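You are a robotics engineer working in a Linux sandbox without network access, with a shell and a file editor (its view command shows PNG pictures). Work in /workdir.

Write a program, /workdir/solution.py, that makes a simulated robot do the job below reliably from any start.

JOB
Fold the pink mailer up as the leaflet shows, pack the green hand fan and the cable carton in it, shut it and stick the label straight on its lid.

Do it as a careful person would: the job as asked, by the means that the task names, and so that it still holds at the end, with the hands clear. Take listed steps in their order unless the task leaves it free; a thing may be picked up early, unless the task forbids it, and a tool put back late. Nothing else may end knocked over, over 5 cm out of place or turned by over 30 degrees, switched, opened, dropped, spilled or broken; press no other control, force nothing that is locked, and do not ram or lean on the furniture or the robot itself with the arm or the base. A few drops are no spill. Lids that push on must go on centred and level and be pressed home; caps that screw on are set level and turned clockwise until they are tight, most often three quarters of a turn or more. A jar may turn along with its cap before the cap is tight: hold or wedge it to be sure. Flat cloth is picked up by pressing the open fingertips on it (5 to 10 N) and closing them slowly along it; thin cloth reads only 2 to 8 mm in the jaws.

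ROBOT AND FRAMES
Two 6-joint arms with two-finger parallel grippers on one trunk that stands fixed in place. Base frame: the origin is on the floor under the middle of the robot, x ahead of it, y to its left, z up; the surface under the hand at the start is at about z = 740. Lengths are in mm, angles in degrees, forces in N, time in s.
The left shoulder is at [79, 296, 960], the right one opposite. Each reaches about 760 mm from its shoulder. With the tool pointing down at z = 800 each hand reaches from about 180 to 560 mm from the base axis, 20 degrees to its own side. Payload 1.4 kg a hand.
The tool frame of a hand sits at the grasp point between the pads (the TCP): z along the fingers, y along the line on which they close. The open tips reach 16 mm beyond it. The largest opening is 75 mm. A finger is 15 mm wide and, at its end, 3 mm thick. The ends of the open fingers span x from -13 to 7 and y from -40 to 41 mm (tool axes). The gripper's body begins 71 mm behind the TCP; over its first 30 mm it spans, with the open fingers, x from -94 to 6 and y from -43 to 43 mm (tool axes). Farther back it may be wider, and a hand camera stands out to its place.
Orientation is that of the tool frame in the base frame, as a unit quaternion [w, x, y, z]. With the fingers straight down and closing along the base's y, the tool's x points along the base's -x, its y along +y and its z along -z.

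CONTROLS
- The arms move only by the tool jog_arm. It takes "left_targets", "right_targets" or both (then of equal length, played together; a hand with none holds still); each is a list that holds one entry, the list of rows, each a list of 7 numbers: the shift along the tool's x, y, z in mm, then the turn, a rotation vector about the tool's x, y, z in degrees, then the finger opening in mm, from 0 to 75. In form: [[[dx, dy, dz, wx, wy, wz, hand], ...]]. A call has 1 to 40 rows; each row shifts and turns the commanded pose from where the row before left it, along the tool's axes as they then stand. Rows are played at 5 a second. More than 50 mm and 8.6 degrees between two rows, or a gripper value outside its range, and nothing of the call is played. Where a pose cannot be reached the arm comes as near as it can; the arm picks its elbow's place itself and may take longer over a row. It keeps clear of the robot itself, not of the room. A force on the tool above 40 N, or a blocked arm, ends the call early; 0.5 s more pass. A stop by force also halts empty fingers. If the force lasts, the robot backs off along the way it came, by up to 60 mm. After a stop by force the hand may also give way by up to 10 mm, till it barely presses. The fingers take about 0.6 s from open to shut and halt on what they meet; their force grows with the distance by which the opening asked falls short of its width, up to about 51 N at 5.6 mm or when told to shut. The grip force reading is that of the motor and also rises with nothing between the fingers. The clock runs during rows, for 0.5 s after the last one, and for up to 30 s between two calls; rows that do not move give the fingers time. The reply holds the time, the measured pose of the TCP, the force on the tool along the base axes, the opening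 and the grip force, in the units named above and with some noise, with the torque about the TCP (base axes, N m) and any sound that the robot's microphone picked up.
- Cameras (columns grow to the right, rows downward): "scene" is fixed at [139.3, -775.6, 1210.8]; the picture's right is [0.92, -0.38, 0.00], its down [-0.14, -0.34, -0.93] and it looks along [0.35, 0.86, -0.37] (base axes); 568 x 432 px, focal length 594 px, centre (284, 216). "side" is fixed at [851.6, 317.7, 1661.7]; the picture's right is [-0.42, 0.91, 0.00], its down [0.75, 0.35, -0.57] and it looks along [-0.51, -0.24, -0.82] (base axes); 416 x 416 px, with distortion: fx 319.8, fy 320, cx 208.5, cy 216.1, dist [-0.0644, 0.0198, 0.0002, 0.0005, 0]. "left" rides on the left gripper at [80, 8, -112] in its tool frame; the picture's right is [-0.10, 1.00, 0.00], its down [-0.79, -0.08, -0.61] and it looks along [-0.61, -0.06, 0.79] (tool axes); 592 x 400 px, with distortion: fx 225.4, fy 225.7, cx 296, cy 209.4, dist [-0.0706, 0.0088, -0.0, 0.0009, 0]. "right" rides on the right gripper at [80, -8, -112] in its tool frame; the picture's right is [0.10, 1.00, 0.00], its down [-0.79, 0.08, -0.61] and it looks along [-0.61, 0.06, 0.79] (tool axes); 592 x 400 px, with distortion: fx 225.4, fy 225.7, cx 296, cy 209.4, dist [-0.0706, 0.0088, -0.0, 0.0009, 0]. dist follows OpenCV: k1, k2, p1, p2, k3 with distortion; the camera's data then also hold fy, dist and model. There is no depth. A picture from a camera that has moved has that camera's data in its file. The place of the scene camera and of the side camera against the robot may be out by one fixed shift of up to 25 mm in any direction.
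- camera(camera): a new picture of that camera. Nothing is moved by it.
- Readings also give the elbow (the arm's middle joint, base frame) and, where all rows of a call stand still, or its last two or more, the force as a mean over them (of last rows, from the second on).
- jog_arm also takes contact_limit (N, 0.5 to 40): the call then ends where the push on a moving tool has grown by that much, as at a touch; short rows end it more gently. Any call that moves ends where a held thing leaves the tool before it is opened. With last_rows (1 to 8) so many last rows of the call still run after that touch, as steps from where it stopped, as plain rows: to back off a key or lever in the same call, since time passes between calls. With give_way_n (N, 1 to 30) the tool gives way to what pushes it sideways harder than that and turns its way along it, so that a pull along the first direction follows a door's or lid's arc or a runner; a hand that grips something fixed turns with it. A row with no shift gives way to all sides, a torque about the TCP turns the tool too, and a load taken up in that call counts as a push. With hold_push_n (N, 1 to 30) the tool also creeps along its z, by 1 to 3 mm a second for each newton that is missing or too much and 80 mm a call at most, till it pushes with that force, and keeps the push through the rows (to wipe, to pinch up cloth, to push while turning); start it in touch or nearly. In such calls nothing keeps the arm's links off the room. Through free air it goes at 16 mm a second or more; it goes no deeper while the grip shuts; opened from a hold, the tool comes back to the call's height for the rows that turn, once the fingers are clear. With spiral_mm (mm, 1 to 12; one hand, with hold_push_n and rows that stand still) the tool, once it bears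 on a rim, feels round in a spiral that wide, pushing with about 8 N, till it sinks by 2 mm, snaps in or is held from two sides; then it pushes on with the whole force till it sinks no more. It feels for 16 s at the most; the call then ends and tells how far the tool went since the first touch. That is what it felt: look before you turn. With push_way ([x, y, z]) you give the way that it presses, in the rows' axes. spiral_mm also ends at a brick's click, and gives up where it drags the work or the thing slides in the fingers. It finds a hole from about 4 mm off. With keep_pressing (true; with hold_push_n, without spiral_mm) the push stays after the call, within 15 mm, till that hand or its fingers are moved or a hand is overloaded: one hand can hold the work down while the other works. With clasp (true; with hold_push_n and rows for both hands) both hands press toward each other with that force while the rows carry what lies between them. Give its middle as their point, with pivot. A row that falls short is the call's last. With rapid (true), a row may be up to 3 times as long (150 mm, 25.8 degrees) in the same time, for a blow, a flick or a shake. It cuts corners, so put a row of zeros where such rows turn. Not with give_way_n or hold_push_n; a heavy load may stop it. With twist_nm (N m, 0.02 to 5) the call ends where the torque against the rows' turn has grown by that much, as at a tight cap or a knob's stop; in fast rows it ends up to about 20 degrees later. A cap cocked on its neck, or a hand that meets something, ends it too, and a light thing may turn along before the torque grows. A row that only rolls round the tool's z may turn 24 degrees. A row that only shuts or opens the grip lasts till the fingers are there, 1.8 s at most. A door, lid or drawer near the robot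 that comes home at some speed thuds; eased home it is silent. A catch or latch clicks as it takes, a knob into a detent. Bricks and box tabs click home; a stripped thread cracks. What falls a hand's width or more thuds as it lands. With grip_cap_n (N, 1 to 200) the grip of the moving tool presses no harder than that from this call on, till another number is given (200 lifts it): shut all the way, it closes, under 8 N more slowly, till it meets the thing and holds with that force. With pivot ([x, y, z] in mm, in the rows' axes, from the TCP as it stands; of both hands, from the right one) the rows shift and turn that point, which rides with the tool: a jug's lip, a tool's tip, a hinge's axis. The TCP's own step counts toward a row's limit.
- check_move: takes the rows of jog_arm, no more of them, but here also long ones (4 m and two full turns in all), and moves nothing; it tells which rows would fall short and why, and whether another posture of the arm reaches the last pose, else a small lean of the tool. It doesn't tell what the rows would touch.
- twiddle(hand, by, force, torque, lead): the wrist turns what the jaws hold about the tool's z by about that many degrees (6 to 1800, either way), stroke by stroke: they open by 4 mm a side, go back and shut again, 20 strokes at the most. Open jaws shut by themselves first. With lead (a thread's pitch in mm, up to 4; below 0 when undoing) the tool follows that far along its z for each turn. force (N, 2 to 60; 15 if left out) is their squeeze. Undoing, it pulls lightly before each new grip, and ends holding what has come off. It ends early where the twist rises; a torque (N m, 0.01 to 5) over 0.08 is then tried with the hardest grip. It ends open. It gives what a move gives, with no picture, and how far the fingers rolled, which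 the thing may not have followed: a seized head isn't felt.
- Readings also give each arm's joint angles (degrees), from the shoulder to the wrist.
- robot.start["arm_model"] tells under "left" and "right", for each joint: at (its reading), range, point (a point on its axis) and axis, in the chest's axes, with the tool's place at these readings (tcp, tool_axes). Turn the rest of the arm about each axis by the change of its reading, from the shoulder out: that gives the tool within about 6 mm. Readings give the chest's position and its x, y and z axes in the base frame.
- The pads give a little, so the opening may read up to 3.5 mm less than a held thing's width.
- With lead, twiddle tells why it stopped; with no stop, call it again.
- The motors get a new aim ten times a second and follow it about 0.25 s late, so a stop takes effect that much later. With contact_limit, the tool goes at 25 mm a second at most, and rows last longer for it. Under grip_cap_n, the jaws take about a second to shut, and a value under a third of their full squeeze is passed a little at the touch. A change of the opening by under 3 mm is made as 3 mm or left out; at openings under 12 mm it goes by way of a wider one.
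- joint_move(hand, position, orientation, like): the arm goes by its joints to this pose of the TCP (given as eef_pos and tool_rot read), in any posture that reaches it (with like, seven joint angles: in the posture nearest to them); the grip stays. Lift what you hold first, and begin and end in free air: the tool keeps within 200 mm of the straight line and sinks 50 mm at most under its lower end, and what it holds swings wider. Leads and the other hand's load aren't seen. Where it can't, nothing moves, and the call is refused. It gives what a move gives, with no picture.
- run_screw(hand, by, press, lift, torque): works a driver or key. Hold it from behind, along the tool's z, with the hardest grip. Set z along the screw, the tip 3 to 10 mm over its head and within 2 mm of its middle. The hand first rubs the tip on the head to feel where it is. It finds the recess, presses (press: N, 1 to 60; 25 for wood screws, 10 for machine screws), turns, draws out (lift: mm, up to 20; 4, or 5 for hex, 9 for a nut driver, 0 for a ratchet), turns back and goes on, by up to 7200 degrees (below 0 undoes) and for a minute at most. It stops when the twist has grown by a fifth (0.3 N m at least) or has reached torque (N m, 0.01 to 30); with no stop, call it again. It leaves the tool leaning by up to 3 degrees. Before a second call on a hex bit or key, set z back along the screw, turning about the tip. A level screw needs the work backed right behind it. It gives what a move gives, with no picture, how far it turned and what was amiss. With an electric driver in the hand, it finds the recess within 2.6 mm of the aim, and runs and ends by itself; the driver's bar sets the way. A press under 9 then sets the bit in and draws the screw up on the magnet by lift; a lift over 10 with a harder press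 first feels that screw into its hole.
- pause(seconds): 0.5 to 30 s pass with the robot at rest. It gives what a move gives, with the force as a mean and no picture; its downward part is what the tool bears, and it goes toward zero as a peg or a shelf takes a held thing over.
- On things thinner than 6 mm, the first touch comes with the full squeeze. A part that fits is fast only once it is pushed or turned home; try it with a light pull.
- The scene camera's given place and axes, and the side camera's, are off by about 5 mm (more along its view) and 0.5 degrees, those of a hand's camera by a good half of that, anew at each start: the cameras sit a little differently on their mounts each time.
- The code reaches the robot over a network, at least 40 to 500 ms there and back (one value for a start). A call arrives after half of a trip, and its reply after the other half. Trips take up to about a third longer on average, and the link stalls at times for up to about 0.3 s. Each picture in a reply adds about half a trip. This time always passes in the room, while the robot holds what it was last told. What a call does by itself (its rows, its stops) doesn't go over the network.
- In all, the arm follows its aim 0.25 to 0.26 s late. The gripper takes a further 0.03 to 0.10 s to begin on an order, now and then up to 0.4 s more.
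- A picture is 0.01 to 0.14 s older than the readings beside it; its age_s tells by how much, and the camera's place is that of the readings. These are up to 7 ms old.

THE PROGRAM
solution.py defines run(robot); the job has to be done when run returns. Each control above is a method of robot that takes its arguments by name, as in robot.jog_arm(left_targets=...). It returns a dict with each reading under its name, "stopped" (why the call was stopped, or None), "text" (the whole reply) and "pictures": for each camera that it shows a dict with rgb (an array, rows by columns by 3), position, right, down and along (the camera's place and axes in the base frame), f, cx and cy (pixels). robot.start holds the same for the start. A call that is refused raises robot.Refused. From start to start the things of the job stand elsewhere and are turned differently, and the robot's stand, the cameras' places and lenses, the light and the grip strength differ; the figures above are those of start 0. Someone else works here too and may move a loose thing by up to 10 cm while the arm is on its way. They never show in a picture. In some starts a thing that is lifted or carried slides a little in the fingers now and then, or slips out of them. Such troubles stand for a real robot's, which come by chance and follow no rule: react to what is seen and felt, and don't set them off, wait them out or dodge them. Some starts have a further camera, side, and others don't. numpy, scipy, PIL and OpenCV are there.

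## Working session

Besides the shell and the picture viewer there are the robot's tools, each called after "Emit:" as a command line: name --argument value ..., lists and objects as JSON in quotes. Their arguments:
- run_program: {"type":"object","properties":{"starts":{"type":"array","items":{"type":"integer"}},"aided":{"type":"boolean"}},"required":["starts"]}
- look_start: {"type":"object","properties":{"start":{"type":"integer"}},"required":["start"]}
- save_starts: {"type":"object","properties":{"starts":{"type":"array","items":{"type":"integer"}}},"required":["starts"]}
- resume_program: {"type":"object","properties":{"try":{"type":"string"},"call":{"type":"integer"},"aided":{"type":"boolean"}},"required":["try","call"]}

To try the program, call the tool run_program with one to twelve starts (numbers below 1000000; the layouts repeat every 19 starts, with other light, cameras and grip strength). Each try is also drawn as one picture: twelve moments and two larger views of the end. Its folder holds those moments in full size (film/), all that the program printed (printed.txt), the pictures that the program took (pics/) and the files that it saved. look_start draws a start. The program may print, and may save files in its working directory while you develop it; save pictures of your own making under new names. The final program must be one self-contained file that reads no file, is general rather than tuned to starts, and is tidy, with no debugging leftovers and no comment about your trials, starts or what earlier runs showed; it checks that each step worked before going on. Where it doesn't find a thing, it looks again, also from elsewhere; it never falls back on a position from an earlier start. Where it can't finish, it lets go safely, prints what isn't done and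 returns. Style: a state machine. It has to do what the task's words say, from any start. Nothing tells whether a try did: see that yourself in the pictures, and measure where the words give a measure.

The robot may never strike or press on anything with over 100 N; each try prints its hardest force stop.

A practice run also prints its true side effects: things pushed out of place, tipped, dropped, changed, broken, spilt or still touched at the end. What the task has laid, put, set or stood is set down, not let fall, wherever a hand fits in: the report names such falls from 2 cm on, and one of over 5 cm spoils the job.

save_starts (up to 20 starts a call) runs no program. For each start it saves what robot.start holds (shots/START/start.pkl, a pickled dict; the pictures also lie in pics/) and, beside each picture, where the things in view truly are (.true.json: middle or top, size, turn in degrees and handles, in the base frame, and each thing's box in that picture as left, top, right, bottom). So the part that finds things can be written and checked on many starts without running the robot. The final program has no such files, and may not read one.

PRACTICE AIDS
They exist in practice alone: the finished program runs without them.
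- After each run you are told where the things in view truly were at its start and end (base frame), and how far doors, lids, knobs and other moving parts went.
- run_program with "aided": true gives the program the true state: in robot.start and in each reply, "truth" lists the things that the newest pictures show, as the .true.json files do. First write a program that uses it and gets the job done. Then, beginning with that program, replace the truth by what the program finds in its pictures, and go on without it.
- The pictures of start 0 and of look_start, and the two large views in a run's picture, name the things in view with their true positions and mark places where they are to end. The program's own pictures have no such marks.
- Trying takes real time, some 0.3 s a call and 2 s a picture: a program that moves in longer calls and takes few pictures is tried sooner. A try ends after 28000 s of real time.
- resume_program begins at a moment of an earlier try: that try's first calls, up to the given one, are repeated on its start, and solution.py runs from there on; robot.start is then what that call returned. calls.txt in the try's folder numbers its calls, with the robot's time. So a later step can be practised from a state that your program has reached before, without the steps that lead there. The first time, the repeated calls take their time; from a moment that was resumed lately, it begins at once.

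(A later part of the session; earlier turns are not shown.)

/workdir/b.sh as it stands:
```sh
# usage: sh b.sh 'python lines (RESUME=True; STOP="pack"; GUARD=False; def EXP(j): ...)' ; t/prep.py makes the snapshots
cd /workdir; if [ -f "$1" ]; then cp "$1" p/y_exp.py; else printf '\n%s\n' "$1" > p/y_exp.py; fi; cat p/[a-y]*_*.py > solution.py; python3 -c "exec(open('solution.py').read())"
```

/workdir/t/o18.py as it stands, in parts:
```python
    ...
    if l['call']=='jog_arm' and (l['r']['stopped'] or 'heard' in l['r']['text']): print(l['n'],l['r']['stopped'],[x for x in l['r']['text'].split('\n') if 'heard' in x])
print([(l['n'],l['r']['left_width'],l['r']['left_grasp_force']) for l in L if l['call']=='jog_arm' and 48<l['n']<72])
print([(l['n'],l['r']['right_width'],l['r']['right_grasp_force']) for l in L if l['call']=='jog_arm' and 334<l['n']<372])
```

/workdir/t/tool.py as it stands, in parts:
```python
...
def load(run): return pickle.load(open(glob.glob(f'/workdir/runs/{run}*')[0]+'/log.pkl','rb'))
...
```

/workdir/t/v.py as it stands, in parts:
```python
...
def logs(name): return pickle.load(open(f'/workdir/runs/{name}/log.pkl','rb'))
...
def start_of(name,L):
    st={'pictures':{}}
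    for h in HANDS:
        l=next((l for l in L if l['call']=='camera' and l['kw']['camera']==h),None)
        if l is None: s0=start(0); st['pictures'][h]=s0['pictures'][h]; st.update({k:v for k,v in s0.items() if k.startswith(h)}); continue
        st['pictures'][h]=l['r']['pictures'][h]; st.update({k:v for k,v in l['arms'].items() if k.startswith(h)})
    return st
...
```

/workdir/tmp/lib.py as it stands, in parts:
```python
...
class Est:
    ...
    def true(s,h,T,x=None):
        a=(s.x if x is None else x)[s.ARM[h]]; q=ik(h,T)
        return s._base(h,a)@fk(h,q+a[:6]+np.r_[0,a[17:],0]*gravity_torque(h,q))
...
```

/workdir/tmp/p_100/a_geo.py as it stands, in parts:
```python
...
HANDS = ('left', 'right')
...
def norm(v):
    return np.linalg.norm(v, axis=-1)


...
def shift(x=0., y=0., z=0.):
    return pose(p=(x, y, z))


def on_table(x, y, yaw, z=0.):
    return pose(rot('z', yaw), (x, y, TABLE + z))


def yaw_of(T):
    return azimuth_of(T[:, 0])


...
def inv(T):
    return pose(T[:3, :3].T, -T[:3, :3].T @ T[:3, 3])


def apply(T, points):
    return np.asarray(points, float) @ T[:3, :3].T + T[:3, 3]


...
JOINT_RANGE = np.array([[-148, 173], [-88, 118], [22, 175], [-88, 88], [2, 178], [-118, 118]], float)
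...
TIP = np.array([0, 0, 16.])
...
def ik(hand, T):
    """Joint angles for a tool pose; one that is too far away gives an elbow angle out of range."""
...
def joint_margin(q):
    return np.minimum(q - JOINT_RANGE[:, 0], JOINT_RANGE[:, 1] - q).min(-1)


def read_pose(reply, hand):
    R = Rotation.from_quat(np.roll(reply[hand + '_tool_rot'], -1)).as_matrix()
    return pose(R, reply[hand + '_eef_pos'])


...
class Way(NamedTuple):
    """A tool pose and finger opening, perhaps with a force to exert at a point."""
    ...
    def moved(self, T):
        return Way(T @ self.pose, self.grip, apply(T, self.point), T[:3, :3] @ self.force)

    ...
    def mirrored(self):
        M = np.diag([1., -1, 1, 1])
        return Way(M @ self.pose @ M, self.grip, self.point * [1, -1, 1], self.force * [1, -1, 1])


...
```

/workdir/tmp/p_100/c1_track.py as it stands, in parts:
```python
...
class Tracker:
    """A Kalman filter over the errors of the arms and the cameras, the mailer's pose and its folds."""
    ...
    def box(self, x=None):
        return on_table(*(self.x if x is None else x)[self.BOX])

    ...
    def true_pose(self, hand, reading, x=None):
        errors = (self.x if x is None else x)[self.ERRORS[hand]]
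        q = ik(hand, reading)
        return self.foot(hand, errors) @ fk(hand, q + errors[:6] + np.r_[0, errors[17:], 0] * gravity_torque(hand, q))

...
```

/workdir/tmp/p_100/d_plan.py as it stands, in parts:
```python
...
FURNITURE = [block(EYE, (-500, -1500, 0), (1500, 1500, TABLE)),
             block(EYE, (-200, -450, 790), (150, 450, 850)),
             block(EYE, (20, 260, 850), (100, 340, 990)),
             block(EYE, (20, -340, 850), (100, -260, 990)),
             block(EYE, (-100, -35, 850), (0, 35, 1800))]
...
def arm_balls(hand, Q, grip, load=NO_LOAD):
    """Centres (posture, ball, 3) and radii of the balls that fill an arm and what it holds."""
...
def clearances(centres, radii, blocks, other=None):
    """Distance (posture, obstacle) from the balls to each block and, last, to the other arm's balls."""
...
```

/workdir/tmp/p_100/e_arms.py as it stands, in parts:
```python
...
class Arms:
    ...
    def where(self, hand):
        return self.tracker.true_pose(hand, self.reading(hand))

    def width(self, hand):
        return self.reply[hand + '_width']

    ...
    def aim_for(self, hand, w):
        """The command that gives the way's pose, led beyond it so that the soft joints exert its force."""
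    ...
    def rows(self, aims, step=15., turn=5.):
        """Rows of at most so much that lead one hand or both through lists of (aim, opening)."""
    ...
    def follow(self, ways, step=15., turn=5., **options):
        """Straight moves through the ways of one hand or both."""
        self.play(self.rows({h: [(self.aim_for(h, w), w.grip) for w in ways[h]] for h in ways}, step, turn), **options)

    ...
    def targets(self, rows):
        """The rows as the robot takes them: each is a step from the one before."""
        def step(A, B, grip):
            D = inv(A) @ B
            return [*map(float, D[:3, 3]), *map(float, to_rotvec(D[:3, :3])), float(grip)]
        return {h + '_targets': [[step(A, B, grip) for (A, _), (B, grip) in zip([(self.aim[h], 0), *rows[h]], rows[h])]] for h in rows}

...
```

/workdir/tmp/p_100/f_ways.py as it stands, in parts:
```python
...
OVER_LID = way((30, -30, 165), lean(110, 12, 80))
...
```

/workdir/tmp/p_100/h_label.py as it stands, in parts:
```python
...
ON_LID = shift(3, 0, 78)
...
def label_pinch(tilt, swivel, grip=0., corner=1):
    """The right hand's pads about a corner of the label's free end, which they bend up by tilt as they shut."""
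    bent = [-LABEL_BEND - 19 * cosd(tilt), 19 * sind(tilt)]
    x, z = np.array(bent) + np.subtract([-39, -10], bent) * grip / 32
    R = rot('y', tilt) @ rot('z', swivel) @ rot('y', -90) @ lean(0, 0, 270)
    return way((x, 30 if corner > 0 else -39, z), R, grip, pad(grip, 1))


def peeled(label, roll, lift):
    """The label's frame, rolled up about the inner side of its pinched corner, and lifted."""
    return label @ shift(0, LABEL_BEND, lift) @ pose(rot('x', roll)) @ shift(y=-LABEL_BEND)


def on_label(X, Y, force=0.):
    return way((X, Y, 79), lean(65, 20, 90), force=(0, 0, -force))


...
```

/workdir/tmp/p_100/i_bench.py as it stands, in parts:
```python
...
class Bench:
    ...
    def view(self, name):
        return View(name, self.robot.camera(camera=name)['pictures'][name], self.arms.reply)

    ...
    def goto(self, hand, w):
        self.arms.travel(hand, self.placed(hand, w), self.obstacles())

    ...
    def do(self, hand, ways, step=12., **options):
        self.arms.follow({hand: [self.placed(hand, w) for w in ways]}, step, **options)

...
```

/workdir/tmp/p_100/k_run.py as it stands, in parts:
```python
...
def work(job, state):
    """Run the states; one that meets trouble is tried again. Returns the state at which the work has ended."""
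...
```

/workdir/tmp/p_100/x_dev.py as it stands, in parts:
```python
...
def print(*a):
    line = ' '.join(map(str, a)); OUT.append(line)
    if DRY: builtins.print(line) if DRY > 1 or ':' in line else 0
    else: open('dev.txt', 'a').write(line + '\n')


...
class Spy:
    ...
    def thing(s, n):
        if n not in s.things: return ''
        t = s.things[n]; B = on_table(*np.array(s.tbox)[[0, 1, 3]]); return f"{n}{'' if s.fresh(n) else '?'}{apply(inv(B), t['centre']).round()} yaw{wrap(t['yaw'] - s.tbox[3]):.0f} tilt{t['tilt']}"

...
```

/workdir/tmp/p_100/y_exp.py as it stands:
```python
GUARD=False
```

```bash
cd /workdir; for s in 79 85 88 86; do echo "--- $s"; sed -n '/== peel_label/,$p' runs/100_start$s/dev.txt | cut -c1-330 | head -12; done; cat p/h_label.py
```

```text
--- 79
#314 == peel_label t=837 box[381.  90.  -2.] err[-6.  -5.6  0.7]
grip (38, -36) [408.1   3.6] 11
ease [[15, 15], [15, 15], [15, 15]]
  find 804 805 [-0.3 -0.3 -0.1]
label 58 [-1.   0.1  1.3] [-0.1 -0.9  1.3]
#336 == lay_label t=892 box[381.  90.  -2.] err[ 24.8 -87.5   9.5]?
lay_label: the right arm cannot reach that far
  at 337 ['state', 'lay_label', 'goto', 'travel', 'play'] w 0.0 0.0
#341 trouble box[381.  90.  -2.] err[ 24.8 -87.5   9.5]?
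  find 671 660 [-0.4  0.2 -0.1]
#347 recovered box[381.  90.  -2.] err[ 24.1 -87.    9.6]?
#347 == lay_label t=902 box[381.  90.  -2.] err[ 24.1 -87.    9.6]?
--- 85
#335 == peel_label t=746 box[369.  62.  -1.] err[ 8.6 -2.5 -0.1]
grip (32, -24) [377.6  59.5] 11
ease [[15, 15], [15, 15], [15, 15]]
  find 557 556 [-0. -0. -0.]
label 61 [ 2.5 -0.2  1.6] [-0.1 -0.8 -3. ]
#358 == lay_label t=792 box[368.  60.  10.] err[ 9.4 -0.4 -1. ]?
label held 58 [-6.4 -4.9 -8.8] [ 2.1 28.6  0.1]
#364 == free_label t=810 box[368.  60.  10.] err[ 9.7 -1.7 -0.2]?
  NOTE check 369 right hand would fall short: row 2 (row 2: the arm would meet the other arm; short by 11.0 mm and 0.0 degrees; no clear posture reaches the last pose from here; it does with the tool turned by [8.0, 11.0, 7.0] degrees about the ba
free_label: the move cannot be made: right hand would fall short: row 2 (row 2: the arm would meet the other arm; short by 11.0 mm and 0.0 degrees; no clear posture reaches the last pose from here; it does with the tool turned by [8.0, 11.0, 7.0] degrees about the base axes)
  at 369 ['state', 'free_label', 'do', 'follow', 'play'] w 0.0 10.0
#373 trouble box[368.  60.  11.] err[ 9.7 -1.7 -1.2]
--- 88
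#340 == peel_label t=928 box[386.  68.  -1.] err[-12.3  -5.2  -0.2]
grip (32, -12) [373.7  62.8] -1
label 62 [-2.7  1.   1.1] [-0.2 -1.   4.2]
#350 == lay_label t=961 box[386.  68.  -1.] err[-13.   -4.8   0. ]
label held 59 [-10.7  -4.8  -6.7] [ 2.5 30.3  0.5]
#356 == free_label t=983 box[386.  68.  -1.] err[-14.3  -5.    0.1]
  NOTE check 359 right hand would fall short: row 5, 6, 7, 8, 9, 10 (row 5: the arm would meet the other arm; short by 4.0 mm and 0.0 degrees; no clear posture reaches the last pose from here; it does with the tool turned by [7.0, -1.0, 13.0] degr
free_label: the move cannot be made: right hand would fall short: row 5, 6, 7, 8, 9, 10 (row 5: the arm would meet the other arm; short by 4.0 mm and 0.0 degrees; no clear posture reaches the last pose from here; it does with the tool turned by [7.0, -1.0, 13.0] degrees about the base axes)
  at 359 ['state', 'free_label', 'follow', 'play'] w 0.0 10.2
#363 trouble box[386.  68.  -1.] err[-14.3  -5.    0.1]?
  find 513 509 [ 0.6  0.1 -0.2]
#369 recovered box[386.  68.  -1.] err[-12.5  -4.3   0. ]?
--- 86
#356 == peel_label t=752 box[387.   9.  -1.] err[-4.7 -3.2 -0.3]
grip (32, -18) [382.3   5.8] -1
label 32 [62.3  4.2 -8.8] [-10.5 -11.5  -4.7]
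match label [ 644. -448.    5.] 0.97
peel_label: the label has moved
  at 366 ['state', 'peel_label', 'locate', 'views', 'view'] w 0.0 32.0
#370 trouble box[387.   9.  -1.] err[-6.3 -2.3 -0.1]
  find 759 754 [-0.2  0.5 -0. ]
#378 recovered box[387.   9.  -1.] err[-6.8 -1.5 -0.1]
#378 == peel_label t=780 box[387.   9.  -1.] err[-6.8 -1.5 -0.1]
grip (32, 0) [380.2   7.5] -1
label 22 [-10.4   8.3   5.7] [-1.2  1.5 12.5]

# ---------------------------------------------------------------- the label, in a frame at its middle with x away from its free end

LABEL = 50.
LABEL_OUTLINE = oblong(-LABEL, LABEL, LABEL)
LABEL_BEND = LABEL / 3
ON_LID = shift(3, 0, 78)
FEEDER = ((-28, -62, -75), (95, 62, 1))


def label_pinch(tilt, swivel, grip=0., corner=1):
    """The right hand's pads about a corner of the label's free end, which they bend up by tilt as they shut."""
    bent = [-LABEL_BEND - 19 * cosd(tilt), 19 * sind(tilt)]
    x, z = np.array(bent) + np.subtract([-39, -10], bent) * grip / 32
    R = rot('y', tilt) @ rot('z', swivel) @ rot('y', -90) @ lean(0, 0, 270)
    return way((x, 30 if corner > 0 else -39, z), R, grip, pad(grip, 1))


def peeled(label, roll, lift):
    """The label's frame, rolled up about the inner side of its pinched corner, and lifted."""
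    return label @ shift(0, LABEL_BEND, lift) @ pose(rot('x', roll)) @ shift(y=-LABEL_BEND)


def on_label(X, Y, force=0.):
    return way((X, Y, 79), lean(65, 20, 90), force=(0, 0, -force))


def find_label(tracker, views):
    """Pose of the label on its feeder, roughly, or None."""
    votes = tracker.from_above(views, lambda v: v.evidence('label'), 75)
    place, share = match_shape(np.where(IN_REACH['right'], votes, np.minimum(votes, 0)), [LABEL_OUTLINE], np.arange(-45, 46, 5), 24)
    print('match label', place, round(share, 2))  # dev
    return on_table(*place, 75) if share > .95 else None


def fit_label(pic, camera, guess, tilt=1.):
    """Pose of a label, level to within about tilt, from its white edges; and how many of their points agree."""
    turns = rot('z', np.repeat([0, 90, 180, 270], 16))
    points = np.einsum('nij,nj->ni', turns, np.c_[np.full(64, LABEL), np.tile(np.linspace(-44, 44, 16), 4), np.zeros(64)])
    outward = turns[:, :, 0]
    white = 2.5 * pic['rgb'].min(2) - 1.5 * pic['rgb'].max(2)
    x = np.zeros(6)

    def placed(x):
        return guess @ pose(from_rotvec(x[3:]), x[:3])

    for radius in (20, 12, 6, 3, 3):
        T = inv(camera) @ placed(x)
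        pixels, normals = image_normals(pic, apply(T, points), np.cross(outward, [0, 0, 1]) @ T[:3, :3].T, outward @ T[:3, :3].T)
        found, fall = edge_search(white, pixels, normals, radius)
        before, after = (at_pixels(white, found + d * normals) for d in (-1.5, 2))
        good = (fall > 35) & (before > 80) & (after < .8 * before)

        def errors(x):
            misses = ((project(pic, apply(inv(camera) @ placed(x), points)) - found) * normals).sum(1)
            return np.r_[misses[good], x / [40, 40, 8, tilt, tilt, 20]]

        x = least_squares(errors, x, loss='cauchy').x
    return placed(x), (np.abs(errors(x)[:-6]) < 1).sum()
```

```bash
cd /workdir/t; cat > hh.py <<'E'
from v import *
def gap(A,B,ga,gb):
    c1,r1=arm_balls('left',ik('left',A),ga); c2,r2=arm_balls('right',ik('right',B),gb)
    D=norm(c1[0][:,None]-c2[0])-r1[:,None]-r2; i,j=np.unravel_index(D.argmin(),D.shape); return round(D.min()),i,j
for name in sys.argv[1:]:
    L=logs(name.replace(':','_start')); t=Tracker(start_of(name,L)); print(name)
    for l in [l for l in L if ('free_label' in l['stack'] or 'lay_label' in l['stack']) and l['call']=='jog_arm'][:10]:
        r=l['r']; t.x=l['x']; R={h:read_pose(r,h) for h in HANDS}; B=inv(t.box())
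        lab=l['things']['label']; tb=on_table(*np.array(l['tbox'])[[0,1,3]])
        print(l['n'],l['stack'][1][:4],[k[0] for k in l['kw'] if 'targ' in k],'gap read',gap(R['left'],R['right'],r['left_width'],r['right_width']),'aim',gap(l['aim']['left'],l['aim']['right'],r['left_width'],r['right_width']),
          *[f"{h[0]}{apply(B@t.true_pose(h,R[h]),TIP).round().astype(int)} read{apply(B@R[h],TIP).round().astype(int)}" for h in HANDS],'w',r['right_width'],'lab',apply(inv(tb),lab['centre']).round().astype(int),lab['tilt'], r['stopped'] or '')
E
python3 hh.py 100:85 100:88 100:90 | cut -c1-220
```

```text
100:85
359 lay_ ['l'] gap read (512, np.int64(32), np.int64(32)) aim (514, np.int64(32), np.int64(32)) l[ 40 248 139] read[ 32 249 136] r[  15 -427  161] read[   9 -428  162] w 0.1 lab [  38 -451  134] 48 
360 lay_ ['r'] gap read (100, np.int64(44), np.int64(65)) aim (103, np.int64(44), np.int64(65)) l[ 40 248 139] read[ 32 249 136] r[-29  28 158] read[-39  27 156] w 0.1 lab [-11  -4 133] 49 
361 lay_ ['r'] gap read (101, np.int64(44), np.int64(65)) aim (105, np.int64(44), np.int64(65)) l[ 41 248 139] read[ 32 249 136] r[-28  30 125] read[-39  29 122] w 0.1 lab [ -1  -5 107] 33 
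362 lay_ ['l'] gap read (86, np.int64(16), np.int64(16)) aim (90, np.int64(16), np.int64(16)) l[ 28 -29 166] read[ 28 -21 166] r[-28  30 125] read[-39  29 123] w 0.1 lab [ -1  -5 107] 33 
364 lay_ ['r'] gap read (107, np.int64(16), np.int64(16)) aim (110, np.int64(16), np.int64(16)) l[ 28 -28 166] read[ 28 -20 166] r[-23  37  89] read[-34  37  87] w 0.1 lab [ 8  2 88] 2 
365 free ['l'] gap read (69, np.int64(16), np.int64(16)) aim (68, np.int64(16), np.int64(16)) l[ 36   2 107] read[ 33   8 106] r[-23  37  89] read[-34  37  86] w 0.1 lab [ 8  2 88] 2 
366 free ['l'] gap read (66, np.int64(18), np.int64(16)) aim (58, np.int64(22), np.int64(17)) l[36  1 81] read[32  7 80] r[-23  37  89] read[-34  37  86] w 0.1 lab [ 8  2 88] 2 
367 free ['r'] gap read (61, np.int64(18), np.int64(16)) aim (51, np.int64(44), np.int64(16)) l[36  1 81] read[32  7 80] r[-21  36  91] read[-32  36  88] w 10.0 lab [ 7  2 87] 2 
368 free ['r'] gap read (90, np.int64(44), np.int64(17)) aim (77, np.int64(44), np.int64(17)) l[36  1 81] read[32  7 80] r[-57  33  94] read[-69  33  92] w 10.0 lab [ 5  2 80] 2 
369 free ['l'] gap read (96, np.int64(16), np.int64(17)) aim (101, np.int64(16), np.int64(16)) l[ 34   3 114] read[ 31   9 113] r[-57  33  94] read[-69  33  91] w 10.0 lab [ 5  2 81] 2 
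100:88
351 lay_ ['l'] gap read (542, np.int64(32), np.int64(32)) aim (539, np.int64(32), np.int64(32)) l[ 41 251 145] read[ 56 256 143] r[  79 -434  159] read[  84 -437  175] w 0.0 lab [ 108 -456  133] 48 
352 lay_ ['r'] gap read (129, np.int64(40), np.int64(32)) aim (127, np.int64(40), np.int64(32)) l[ 41 251 144] read[ 56 257 143] r[-30  29 162] read[-32  46 173] w 0.0 lab [-12  -5 136] 48 
353 lay_ ['r'] gap read (131, np.int64(44), np.int64(32)) aim (128, np.int64(44), np.int64(32)) l[ 41 251 144] read[ 56 257 143] r[-31  30 128] read[-33  47 140] w 0.0 lab [ -8  -5 108] 35 
354 lay_ ['l'] gap read (88, np.int64(60), np.int64(61)) aim (89, np.int64(60), np.int64(61)) l[ 27 -26 165] read[ 41 -40 173] r[-31  29 127] read[-33  46 139] w 0.0 lab [ -8  -6 108] 34 
356 lay_ ['r'] gap read (106, np.int64(60), np.int64(61)) aim (108, np.int64(61), np.int64(60)) l[ 28 -26 165] read[ 43 -40 173] r[-20  35  91] read[-23  52 103] w 0.0 lab [ 5  0 89] 4 
357 free ['l'] gap read (84, np.int64(18), np.int64(16)) aim (86, np.int64(18), np.int64(16)) l[ 34   3 109] read[ 49  -8 112] r[-20  35  91] read[-22  52 103] w 0.0 lab [ 5  0 89] 4 
358 free ['l'] gap read (67, np.int64(44), np.int64(16)) aim (50, np.int64(44), np.int64(16)) l[33  4 81] read[48 -7 84] r[-20  35  90] read[-23  52 102] w 0.0 lab [ 5  0 89] 3 
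359 free ['r'] gap read (60, np.int64(44), np.int64(16)) aim (42, np.int64(44), np.int64(16)) l[33  4 81] read[48 -8 84] r[-18  35  92] read[-21  52 104] w 10.2 lab [ 4  0 88] 2 
370 free ['l'] gap read (78, np.int64(22), np.int64(16)) aim (81, np.int64(22), np.int64(16)) l[ 33   3 107] read[ 48  -8 111] r[-20  34  92] read[-22  51 104] w 10.2 lab [ 4  0 88] 2 
371 free ['l'] gap read (61, np.int64(44), np.int64(16)) aim (42, np.int64(44), np.int64(16)) l[33  3 81] read[47 -9 84] r[-20  34  92] read[-22  51 104] w 10.2 lab [ 4  0 88] 2 
100:90
330 lay_ ['l'] gap read (476, np.int64(32), np.int64(32)) aim (474, np.int64(32), np.int64(32)) l[ 42 249 142] read[ 42 253 141] r[ 131 -348  157] read[ 133 -348  149] w 0.0 lab [ 161 -367  132] 48 
331 lay_ ['r'] gap read (148, np.int64(40), np.int64(32)) aim (146, np.int64(40), np.int64(32)) l[ 42 249 142] read[ 42 253 141] r[-29  28 157] read[-26  25 152] w 0.0 lab [ -9  -2 131] 48 
332 lay_ ['r'] gap read (152, np.int64(40), np.int64(32)) aim (150, np.int64(40), np.int64(32)) l[ 42 249 142] read[ 42 253 141] r[-29  29 122] read[-26  27 118] w 0.0 lab [ -3  -1 105] 31 
333 lay_ ['l'] gap read (70, np.int64(44), np.int64(44)) aim (68, np.int64(44), np.int64(44)) l[ 31 -30 168] read[ 29 -32 170] r[-28  29 123] read[-26  26 118] w 0.0 lab [ -3  -1 105] 31 
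335 lay_ ['r'] gap read (92, np.int64(44), np.int64(44)) aim (92, np.int64(44), np.int64(44)) l[ 32 -30 168] read[ 30 -32 171] r[-22  31  89] read[-20  28  84] w 0.0 lab [ 5  1 88] 2 
336 free ['l'] gap read (60, np.int64(16), np.int64(16)) aim (59, np.int64(16), np.int64(16)) l[ 38   0 108] read[ 36  -2 110] r[-22  31  89] read[-20  28  84] w 0.0 lab [ 5  1 88] 2 
337 free ['l'] gap read (54, np.int64(18), np.int64(16)) aim (42, np.int64(22), np.int64(16)) l[37  0 80] read[35 -2 82] r[-22  31  89] read[-20  28  84] w 0.0 lab [ 5  1 88] 2 
338 free ['r'] gap read (50, np.int64(18), np.int64(16)) aim (36, np.int64(22), np.int64(16)) l[38  1 80] read[36 -1 82] r[-21  31  89] read[-19  28  84] w 10.0 lab [ 5  1 86] 2 
339 free ['r'] gap read (85, np.int64(44), np.int64(16)) aim (63, np.int64(44), np.int64(16)) l[37  1 80] read[36 -1 82] r[-58  28  91] read[-57  25  87] w 10.0 lab [ 5  1 81] 2 
340 free ['l'] gap read (89, np.int64(16), np.int64(16)) aim (90, np.int64(16), np.int64(16)) l[ 37   0 116] read[ 36  -1 118] r[-58  28  91] read[-56  25  87] w 10.0 lab [ 5  1 81] 2 
```

```bash
cd /workdir/t; grep -n "match label" ../runs/100_start*/dev.txt | cut -c1-100 | awk -F: '!s[$1]++'; python3 - <<'E'
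from v import *
L=logs('100_start86'); t=Tracker(start_of('100_start86',L))
for l in L:
    if l['n'] in (20,) or 355<=l['n']<=366 or 378<=l['n']<=386:
        lab=l['things'].get('label'); t.x=l['x']; r=l['r'] if l['call']!='camera' else l['arms']; F=l['job']['feeder']
        print(l['n'],l['call'],l['kw'].get('camera',''),l['stack'][1:4],'lab',lab['centre'],lab['yaw'],lab['tilt'],'feeder',F is not None and F[:3,3].round(),F is not None and round(yaw_of(F)),'tip',apply(t.true_pose('right',read_pose(r,'right')),TIP).round())
E
python3 v.py 100:86 362,383 2 1 r
```

```text
../runs/100_start76/dev.txt:4:match label [ 496. -300.  -20.] 1.32
../runs/100_start78/dev.txt:4:match label [ 492. -364.  -10.] 1.27
../runs/100_start79/dev.txt:4:match label [ 476. -372.   35.] 1.24
../runs/100_start82/dev.txt:4:match label [ 636. -412.   20.] 1.24
../runs/100_start83/dev.txt:4:match label [ 480. -444.  -20.] 1.29
../runs/100_start85/dev.txt:7:match label [ 500. -372.   30.] 1.38
../runs/100_start86/dev.txt:4:match label [ 624. -448.   20.] 1.26
../runs/100_start88/dev.txt:4:match label [ 492. -384.   20.] 1.21
../runs/100_start89/dev.txt:4:match label [ 500. -432.  -15.] 1.21
../runs/100_start90/dev.txt:4:match label [ 544. -320.   20.] 1.1
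../runs/100_start91/dev.txt:4:match label [ 652. -396.  -30.] 1.14
../runs/100_start94/dev.txt:4:match label [ 508. -272.  -20.] 1.36
20 camera left ['survey', 'view'] lab [629.0, -447.0, 815.0] -70.0 0 feeder False False tip [ 310. -126.  849.]
355 camera side ['shut_lid', 'check', 'check'] lab [629.0, -447.0, 815.0] -70.0 0 feeder [ 624. -448.  815.] 20 tip [370. -99. 816.]
356 camera left ['shut_lid', 'check', 'check'] lab [629.0, -447.0, 815.0] -70.0 0 feeder [ 624. -448.  815.] 20 tip [370. -99. 816.]
357 jog_arm  ['peel_label', 'step_aside', 'let_go'] lab [629.0, -447.0, 815.0] -70.0 0 feeder [ 624. -448.  815.] 20 tip [371. -96. 846.]
358 jog_arm  ['peel_label', 'step_aside', 'goto'] lab [629.0, -447.0, 815.0] -70.0 0 feeder [ 624. -448.  815.] 20 tip [ 379. -191.  862.]
359 jog_arm  ['peel_label', 'step_aside', 'goto'] lab [629.0, -447.0, 815.0] -70.0 0 feeder [ 624. -448.  815.] 20 tip [ 379. -192.  862.]
360 camera right ['peel_label', 'look', 'view'] lab [629.0, -447.0, 815.0] -70.0 0 feeder [ 624. -448.  815.] 20 tip [ 379. -192.  862.]
361 jog_arm  ['peel_label', 'travel', 'play'] lab [636.0, -454.0, 812.0] -69.0 6 feeder [ 624. -448.  815.] 20 tip [ 556. -440.  824.]
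362 camera right ['peel_label', 'view'] lab [635.0, -454.0, 817.0] -69.0 13 feeder [ 624. -448.  815.] 20 tip [ 556. -440.  824.]
363 camera scene ['peel_label', 'locate', 'views'] lab [635.0, -452.0, 824.0] -68.0 22 feeder [ 624. -448.  815.] 20 tip [ 556. -440.  824.]
364 camera side ['peel_label', 'locate', 'views'] lab [636.0, -450.0, 829.0] -64.0 27 feeder [ 624. -448.  815.] 20 tip [ 556. -440.  824.]
365 camera left ['peel_label', 'locate', 'views'] lab [636.0, -447.0, 837.0] -61.0 38 feeder [ 624. -448.  815.] 20 tip [ 556. -440.  824.]
366 camera right ['peel_label', 'locate', 'views'] lab [632.0, -445.0, 845.0] -60.0 53 feeder [ 624. -448.  815.] 20 tip [ 556. -440.  824.]
378 camera left ['recover', 'views', 'view'] lab [619.0, -446.0, 854.0] -66.0 74 feeder [ 644. -448.  815.] 5 tip [ 378. -192.  862.]
379 jog_arm  ['peel_label', 'step_aside', 'goto'] lab [619.0, -446.0, 854.0] -66.0 74 feeder [ 644. -448.  815.] 5 tip [ 378. -190.  862.]
380 jog_arm  ['peel_label', 'step_aside', 'goto'] lab [619.0, -446.0, 854.0] -66.0 74 feeder [ 644. -448.  815.] 5 tip [ 378. -190.  862.]
381 camera right ['peel_label', 'look', 'view'] lab [619.0, -446.0, 854.0] -66.0 74 feeder [ 644. -448.  815.] 5 tip [ 378. -190.  862.]
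382 jog_arm  ['peel_label', 'travel', 'play'] lab [619.0, -446.0, 854.0] -66.0 74 feeder [ 644. -448.  815.] 5 tip [ 578. -421.  821.]
383 camera right ['peel_label', 'view'] lab [619.0, -446.0, 854.0] -66.0 74 feeder [ 644. -448.  815.] 5 tip [ 578. -421.  821.]
384 camera scene ['peel_label', 'locate', 'views'] lab [619.0, -446.0, 854.0] -66.0 74 feeder [ 644. -448.  815.] 5 tip [ 578. -421.  821.]
385 camera side ['peel_label', 'locate', 'views'] lab [619.0, -446.0, 854.0] -66.0 74 feeder [ 644. -448.  815.] 5 tip [ 578. -421.  821.]
386 camera left ['peel_label', 'locate', 'views'] lab [619.0, -446.0, 854.0] -66.0 74 feeder [ 644. -448.  815.] 5 tip [ 578. -421.  821.]
```

View /workdir/tmp/a.png

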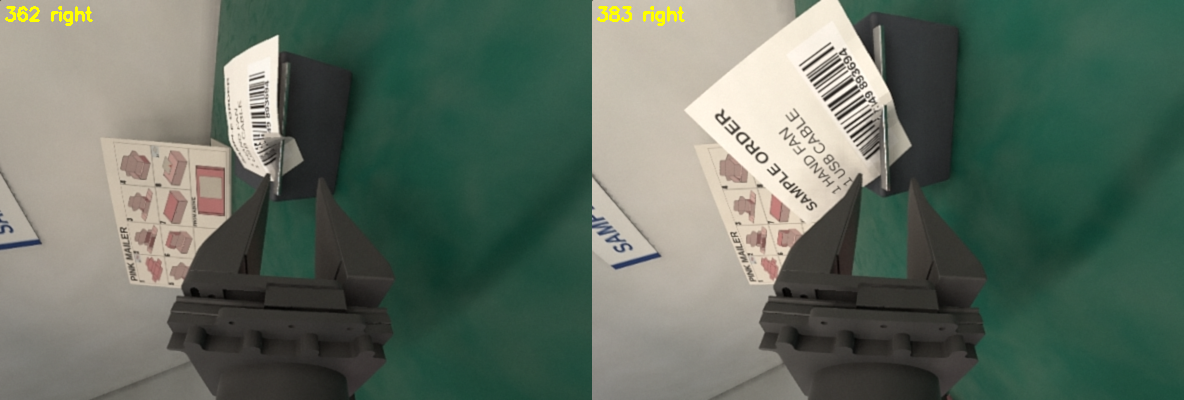

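```bash
cd /workdir/t; cat > grip.py <<'E'
from v import *
import glob
exec(''.join(open(f).read() for f in sorted(glob.glob('/workdir/p/[a-k]*_*.py'))))
print(JOINT_RANGE.T)
def m(w):
    q=ik('right',w.pose); g=clearances(*arm_balls('right',q[None],w.grip),FURNITURE)[0]; mm=np.minimum(q-JOINT_RANGE[:,0],JOINT_RANGE[:,1]-q)
    return f'{mm.min():4.0f}q{mm.argmin()} b{g[1:].min():4.0f}'
F=on_table(476,-372,35,75); B=on_table(375,95,-1)
for tilt in (26,32,38):
  for sw in range(-48,13,12):
    print(tilt,sw,'feeder',m(label_pinch(tilt,sw,32).moved(F@shift(x=-50))),m(label_pinch(tilt,sw).moved(F)),m(label_pinch(tilt,sw).moved(peeled(F,20,20))),'| lid',*[m(label_pinch(tilt,sw).moved(shift(z=z)@b@ON_LID)) for b in (B,on_table(400,10,11)) for z in (0,60)])
E
python3 grip.py
```

```text
[[-148.  -88.   22.  -88.    2. -118.]
 [ 173.  118.  175.   88.  178.  118.]]
26 -48 feeder  -36q3 b  -3  -17q3 b  25   14q2 b  84 | lid -749q3 b -23 -742q3 b -27 -173q3 b   4 -174q3 b  22
26 -36 feeder  -29q3 b  13  -14q3 b  30   13q2 b  77 | lid -524q3 b  30 -530q3 b  33   14q3 b  45    6q3 b  86
26 -24 feeder   -8q3 b  20   -1q3 b  44   16q2 b  81 | lid -251q3 b -62 -270q3 b -52   22q4 b  37   22q4 b  87
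26 -12 feeder  -11q5 b  46   -1q5 b  65    6q5 b 103 | lid   15q2 b  34    9q2 b  64   29q4 b  36   29q4 b  90
26 0 feeder  -33q5 b  60  -16q5 b  95  -12q5 b 131 | lid   27q4 b  34   27q4 b  68   39q4 b  39   39q4 b  93
26 12 feeder  -62q5 b  87  -40q5 b 116  -44q5 b 147 | lid   35q4 b  34   35q4 b  87   40q2 b  43   41q2 b  96
32 -48 feeder  -25q3 b  10   -7q3 b  40   17q2 b  93 | lid -733q3 b -23 -732q3 b -24 -162q3 b  25 -169q3 b  26
32 -36 feeder  -15q3 b  22    0q3 b  50   16q2 b  89 | lid -504q3 b  67 -518q3 b  50   14q3 b  59    5q3 b 101
32 -24 feeder   -2q5 b  29    4q5 b  62   11q5 b  97 | lid -239q3 b -64 -266q3 b -55   27q4 b  55   27q4 b 105
32 -12 feeder  -15q5 b  58   -5q5 b  79    0q5 b 122 | lid   12q2 b  55   -3q2 b  73   34q4 b  57   34q4 b 109
32 0 feeder  -33q5 b  78  -18q5 b 111  -17q5 b 152 | lid   33q4 b  55   33q4 b  80   43q4 b  62   43q4 b 109
32 12 feeder  -57q5 b 102  -39q5 b 132  -44q5 b 162 | lid   40q4 b  54   40q4 b  95   43q2 b  66   45q2 b 105
38 -48 feeder  -14q3 b  24    5q3 b  55   20q2 b 104 | lid -723q3 b -12 -728q3 b -16 -160q3 b  18 -172q3 b   2
38 -36 feeder   -0q3 b  32    7q5 b  70   15q5 b 104 | lid -494q3 b  81 -515q3 b  42   12q3 b  74    2q3 b 117
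38 -24 feeder   -5q5 b  39    1q5 b  73    7q5 b 115 | lid -239q3 b -66 -273q3 b -41   32q4 b  74   32q4 b 122
38 -12 feeder  -17q5 b  65   -7q5 b  88   -4q5 b 142 | lid    5q2 b  76  -29q2 b 109   39q4 b  78   39q4 b 119
38 0 feeder  -33q5 b  97  -20q5 b 122  -20q5 b 168 | lid   39q4 b  75   39q4 b  95   48q4 b  83   48q4 b 117
38 12 feeder  -52q5 b 111  -37q5 b 151  -43q5 b 171 | lid   45q4 b  75   45q4 b 101   46q2 b  87   50q2 b 115
```

```bash
cd /workdir/t; sed -n 60,80p dry.py | cut -c1-260; cat > grip2.py <<'E'
from v import *
import glob,json
exec(''.join(open(f).read() for f in sorted(glob.glob('/workdir/p/[a-k]*_*.py'))))
def m(ws):
    Q=np.array([ik('right',w.pose) for w in ws]); mm=joint_margin(Q).min()
    return mm if mm<0 else min(mm,clearances(*arm_balls('right',Q,32),FURNITURE)[:,1:].min()-12)
for n in range(19):
    lab=next(t for f in glob.glob(f'/workdir/shots/{n}/pics/*.true.json') for t in (lambda j:j if isinstance(j,list) else j.get('things',j))(json.load(open(f))) if t['name']=='label')
    F=on_table(*lab['centre'][:2],lab['yaw']+90,75); out=[]
    for tilt in (32,38,44):
        best=max((m([label_pinch(tilt,sw,32).moved(F@shift(x=x)) for x in (-46,0)]+[label_pinch(tilt,sw).moved(peeled(F,*k)) for k in ((20,20),(0,75))]),sw) for sw in range(-42,25,3))
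        out.append(f'{tilt}: {best[0]:.0f} @{best[1]}')
    print(n,F[:2,3],round(yaw_of(F)),*out,sep='  ')
E
python3 grip2.py
```

```text
D.view=lambda s,n:V(n)
def survey(s):
    t=s.tracker; rng=np.random.default_rng(N+RAND); tr=T.truth(N); b=tr['pink mailer']; t.place([*b['centre'][:2],T.wrap(b['yaw']+90)],3); at=lambda k,a,z=0:T.on_table(*tr[k]['centre'][:2],tr[k]['yaw']+a,z)
    views=[g['View'](k,p,fake.start) for k,p in fake.start['pictures'].items()]
    for w in [g['LOOKOUTS'][0],*g['CLOSE_LOOKS'],g['LOOKOUTS'][1]]:
        for h in sorted(T.HANDS,key=lambda h:-T.SIDE[h]*s.arms.reading(h)[1,3]): s.arms.travel(h,g['sided'](h,w),s.surroundings())
    s.things={'fan':at('green hand fan',90),'carton':at('cable carton',0)}; s.feeder=at('label',90,75); s.plan_work(views)
    if RAND:
        for h in T.HANDS: t.x[t.ERRORS[h]]+=rng.normal(0,1,21)*np.sqrt(np.diag(t.P))[t.ERRORS[h]]
    s.rng=rng; return 'clear_table'
J.survey=survey; RAND=int(os.environ.get('RAND',0)); drag=J.drag
def drag2(s,goal):
    drag(s,goal)
    if RAND: s.tracker.x[s.tracker.BOX]+=s.rng.uniform(-1,1,3)*[8,8,3]
J.drag=drag2
for N in eval('[%s]'%sys.argv[1]):
    fake=Fake(N); worst.clear(); true.clear(); g['OUT'].clear(); print('---',N); j=g['run'](fake)
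    print(' ',*[l for l in g['OUT'] if l.startswith(('park','edge','grip'))])
    for t,w in worst.items():
        bad=[f"{k} {v[0]:.0f} {' '.join(v[1:])}" for k,v in w.items() if v[0]<dict(lim=1,hand=5,plate=8,goods=6,feeder=8,q1=0,lean=-.5)[k]]
        if bad: print('  ',t,'; '.join(bad))
0  [ 492. -310.]  -18  32: 36 @-12  38: 40 @-15  44: 45 @-15
1  [ 452. -356.]  -11  32: 29 @-30  38: 33 @-30  44: 37 @-30
2  [ 503. -377.]  -7  32: 33 @-33  38: 36 @-33  44: 40 @-30
3  [ 479. -373.]  36  32: -1 @-27  38: 1 @-36  44: 1 @-42
4  [ 497. -419.]  -9  32: 33 @-36  38: 35 @-36  44: 39 @-33
5  [ 588. -370.]  15  32: 26 @-42  38: 25 @-42  44: 25 @-42
6  [ 632. -412.]  20  32: 17 @-42  38: 15 @-42  44: 14 @-42
7  [ 486. -446.]  -23  32: 36 @-24  38: 40 @-24  44: 44 @-24
8  [ 605. -279.]  -25  32: 52 @6  38: 56 @6  44: 59 @6
9  [ 498. -370.]  27  32: 7 @-21  38: 10 @-36  44: 12 @-42
10  [ 629. -447.]  20  32: 14 @-42  38: 12 @-42  44: 10 @-42
11  [ 469. -449.]  23  32: 3 @-27  38: 5 @-36  44: 4 @-42
12  [ 503. -381.]  24  32: 8 @-18  38: 13 @-39  44: 14 @-42
13  [ 493. -437.]  -15  32: 33 @-30  38: 37 @-30  44: 41 @-30
14  [ 546. -324.]  23  32: 18 @-42  38: 24 @-42  44: 23 @-42
15  [ 650. -397.]  -29  32: 50 @-3  38: 53 @-3  44: 53 @0
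16  [ 441. -435.]  -17  32: 28 @-33  38: 31 @-33  44: 35 @-33
17  [ 514. -243.]  0  32: 38 @-21  38: 41 @-21  44: 45 @-21
18  [ 508. -278.]  -19  32: 38 @-6  38: 42 @-9  44: 47 @-9
```

```bash
cd /workdir/t; cat > grip3.py <<'E'
from v import *
import glob,json
exec(''.join(open(f).read() for f in sorted(glob.glob('/workdir/p/[a-k]*_*.py'))))
def m(ws):
    Q=np.array([ik('right',w.pose) for w in ws]); mm=joint_margin(Q).min()
    return mm if mm<0 else min(mm,clearances(*arm_balls('right',Q,32),FURNITURE)[:,1:].min()-12)
for name,P in (('plain',label_pinch),('mirror',lambda t,s,g=0:label_pinch(t,-s,g).mirrored())):
  print(name)
  for tilt in (32,40):
    for sw in range(-48,37,12):
        f=[m([P(tilt,sw,32).moved(F@shift(x=x)) for x in (-40,0)]+[P(tilt,sw).moved(peeled(F,0,75))]) for F in (on_table(479,-373,36,75),on_table(469,-449,23,75),on_table(629,-447,20,75),on_table(452,-356,-11,75))]
        l=[m([P(tilt,sw).moved(shift(z=z)@B@ON_LID) for z in (0,60)]) for B in (on_table(375,95,0),on_table(375,10,0),on_table(400,0,12),on_table(400,-40,24))]
        print(tilt,sw,np.maximum(f,-99).round(),np.maximum(l,-99).round())
E
python3 grip3.py
```

```text
plain
32 -48 [-21. -15.  15.  19.] [-99. -99. -99.  20.]
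32 -36 [-11.  -7.  14.  25.] [-99. -99.  13.  24.]
32 -24 [-2.  2. 11. 26.] [-99.   8.  27.  30.]
32 -12 [-14.  -8.   7.  15.] [ 9. 30. 34. 39.]
32 0 [-32. -24.   0.   7.] [33. 35. 44. 30.]
32 12 [-55. -45. -11.   2.] [41. 42. 40. 22.]
32 24 [-60. -57. -28.   0.] [42. 40. 31. 18.]
32 36 [-39. -45. -53.   3.] [42. 31. 26. 18.]
40 -48 [-7. -0. 12. 23.] [-99. -99. -99.  20.]
40 -36 [ 1.  4. 11. 30.] [-99. -99.   9.  30.]
40 -24 [-6. -2.  8. 30.] [-99.   6.  34.  38.]
40 -12 [-17. -11.   4.  20.] [-21.  36.  41.  45.]
40 0 [-31. -24.  -3.  12.] [41. 42. 51. 35.]
40 12 [-49. -42. -13.   7.] [48. 50. 45. 28.]
40 24 [-57. -60. -28.   6.] [57. 43. 36. 24.]
40 36 [-50. -55. -48.   9.] [54. 34. 30. 23.]
mirror
32 -48 [ 8.  8. 32. -8.] [-99. -28. -51. -29.]
32 -36 [25. 24. 41.  7.] [-37. -43. -44.  -3.]
32 -24 [35. 34. 52.  1.] [-57. -59. -19.  11.]
32 -12 [37. 40. 54. -0.] [-44. -35.  -2.  16.]
32 0 [32. 33. 42.  3.] [-24. -16.   8.  15.]
32 12 [29. 29. 27.  9.] [-11.  -3.  14.  17.]
32 24 [  4.  10. -99.  18.] [-2.  5. 18. 23.]
32 36 [-99. -86. -99.  27.] [ 3.  7. 20. 31.]
40 -48 [19. 20. 43. -8.] [-99. -39. -61. -26.]
40 -36 [27. 27. 54. 11.] [-48. -54. -39.  -4.]
40 -24 [37. 37. 56.  7.] [-60. -52. -19.   9.]
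40 -12 [45. 47. 59.  6.] [-42. -33.  -5.  18.]
40 0 [40. 41. 43.  8.] [-26. -18.   5.  21.]
40 12 [32. 37.  3. 14.] [-14.  -7.  12.  23.]
40 24 [  3.   8. -99.  23.] [-6.  1. 17. 28.]
40 36 [-99. -92. -99.  32.] [-1.  6. 20. 35.]
```

```bash
cd /workdir/t; python3 prep.py 100:88:356; cat > ../tmp/e2.py <<'E'
RESUME=True; GUARD=False
def EXP(j):
    arms=j.arms
    def lab(tag): print(tag, j.robot.thing('label'), 'w',arms.width('right'), apply(inv(j.box)@arms.where('right'),TIP).round())
    j.goto('left', on_label(35, 0).moved(shift(z=25)))
    j.do('left', [on_label(35, 0), on_label(35, 0, 8)], 8); lab('pressed')
    base=j.tracker.true_pose('right', arms.aim['right'])
    def chk(tag,g):
        for steps in ([(-15,0,2),(-40,0,8)],[(-15,0,0),(-40,0,0)],[(-15,0,-2),(-40,0,-4)],[(0,0,20)]):
            free=Way(base@shift(y=-4),g); rows=arms.rows({'right':[(arms.aim_for('right',free.moved(shift(*j.box[:3,:3]@s))),g) for s in steps]},5)
            print(tag,steps,j.robot.robot.check_move(**arms.targets(rows))['text'][:120])
    chk('shut',0)
    j.do('left', [on_label(35, 0), on_label(35, 0).moved(shift(z=14))]); lab('lifted')
    j.do('left', [on_label(X, Y, force).moved(shift(z=z)) for X,Y in ((33,33),(33,-33)) for z, force in ((14, 0), (0, 0), (0, 7), (0, 7), (0, 0), (14, 0))], 10); lab('tacked')
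    j.do('left', [on_label(35, 0).moved(shift(z=14)), on_label(35, 0), on_label(35, 0, 8)], 8)
    for g in (10,16):
        arms.follow({'right':[Way(base@shift(y=-4),g)]*4},5); lab(f'open{g}'); chk(f'open{g}',g)
    j.do('left', [on_label(35, 0), on_label(35, 0).moved(shift(z=40))]); j.goto('left',OVER_LID); j.view('left'); lab('left off')
    free=Way(base@shift(y=-4),10)
    for s in ((-8,0,1),(-15,0,2),(-25,0,4),(-40,0,8),(-45,0,35)):
        arms.follow({'right':[free.moved(shift(*j.box[:3,:3]@s))]},5); lab(str(s))
    j.view('left'); j.pinch=None
    return work(j,'press_label')
E
cd ..; sh b.sh tmp/e2.py
```

```text
100:88:356 free_label 356 jog_arm CALL 564
```

Emit:
resume_program --try "100_start88" --call 564 --aided true

```text
start 88: the program ran to its end; ended at 1025 s after 40 calls; force stops 0; side effects: none; picture: runs/101_start88/film.png
truly, at the start (base frame, mm): pink mailer middle [358.0, -121.0, 741.0], turned -89.0 degrees; green hand fan middle [324.0, 396.0, 761.0], turned -133.0 degrees; pink mailer inside top [362.0, -121.0, 743.0], turned -89.0 degrees; cable carton middle [487.0, 158.0, 749.0], turned 4.0 degrees; label middle [503.0, -381.0, 815.0], turned -66.0 degrees; pink mailer front wall middle [259.0, -123.0, 741.0], turned to 0.0 degrees (shut 90.0, open 0.0); pink mailer right front ear middle [263.0, -260.0, 741.0], turned to -0.0 degrees (shut 90.0, open 0.0); pink mailer right outer wall middle [361.0, -272.0, 741.0], turned to -0.0 degrees (shut 90.0, open 0.0); pink mailer back wall middle [457.0, -119.0, 741.0], turned to -0.0 degrees (shut 90.0, open 0.0); pink mailer right wall top middle [362.0, -313.0, 741.0], turned to 0.0 degrees (shut 90.0, open 0.0); pink mailer left front ear middle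 [257.0, 15.0, 741.0], turned to -0.0 degrees (shut 90.0, open 0.0); pink mailer right back ear middle [458.0, -256.0, 741.0], turned to 0.0 degrees (shut 90.0, open 0.0); pink mailer left outer wall middle [355.0, 30.0, 741.0], turned to 0.0 degrees (shut 90.0, open 0.0); pink mailer right inner wall middle [363.0, -353.0, 741.0], turned to 0.0 degrees (shut 90.0, open 0.0); pink mailer left back ear middle [453.0, 19.0, 741.0], turned to 0.0 degrees (shut 90.0, open 0.0); pink mailer left wall top middle [354.0, 71.0, 741.0], turned to 0.0 degrees (shut 90.0, open 0.0)
truly, at the end (base frame, mm): pink mailer middle [385.0, 68.0, 741.0], turned -91.0 degrees; green hand fan middle [386.0, 78.0, 764.0], turned 178.0 degrees; pink mailer inside top [389.0, 68.0, 743.0], turned -91.0 degrees; cable carton middle [393.0, 124.0, 780.0], turned -2.0 degrees; label middle [391.0, 68.0, 820.0], turned -92.0 degrees; pink mailer tuck flap middle [327.0, 69.0, 786.0], turned to 92.3 degrees (shut 90.0, open 0.0); pink mailer front wall middle [324.0, 69.0, 779.0], turned to 89.3 degrees (shut 90.0, open 0.0); pink mailer lid middle [386.0, 68.0, 818.0], turned to 87.3 degrees (shut 90.0, open 0.0); pink mailer left front ear middle [353.0, 179.0, 778.0], turned to 89.5 degrees (shut 90.0, open 0.0); pink mailer left wall top middle [387.0, 178.0, 817.0], turned to 89.1 degrees (shut 90.0, open 0.0); pink mailer left lid wing middle [387.0, 169.0, 790.0], turned to 92.8 degrees (shut 90.0, open 0.0); pink mailer left inner wall middle [387.0, 174.0, 780.0], turned to 90.3 degrees (shut 90.0, open 0.0); pink mailer left outer wall middle [388.0, 181.0, 779.0], turned to 89.6 degrees (shut 90.0, open 0.0); pink mailer right wall top middle [384.0, -42.0, 817.0], turned to 89.6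 degrees (shut 90.0, open 0.0); pink mailer left back ear middle [421.0, 177.0, 777.0], turned to 89.6 degrees (shut 90.0, open 0.0); pink mailer back wall middle [446.0, 67.0, 779.0], turned to 90.9 degrees (shut 90.0, open 0.0)
truly, parts that move: pink mailer front wall turns from 90 (shut) to 0 (open) degrees: 0 at the start, 0 to 146 on the way, 89.3 at the end; pink mailer right front ear turns from 90 (shut) to 0 (open) degrees: -0 at the start, -22 to 152.8 on the way, 89.6 at the end; pink mailer right outer wall turns from 90 (shut) to 0 (open) degrees: -0 at the start, -0.1 to 90.3 on the way, 89.6 at the end; pink mailer back wall turns from 90 (shut) to 0 (open) degrees: -0 at the start, -1.1 to 150.9 on the way, 90.9 at the end; pink mailer right wall top turns from 90 (shut) to 0 (open) degrees: 0 at the start, 0 to 91.1 on the way, 89.6 at the end; pink mailer left front ear turns from 90 (shut) to 0 (open) degrees: -0 at the start, -22 to 152 on the way, 89.5 at the end; pink mailer right back ear turns from 90 (shut) to 0 (open) degrees: 0 at the start, -37.8 to 159.6 on the way, 89.6 at the end; pink mailer left outer wall turns from 90 (shut) to 0 (open) degrees: 0 at the start, -0.1 to 90.3 on the way, 89.6 at the end
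free_label  t=1025 13 troubles
```

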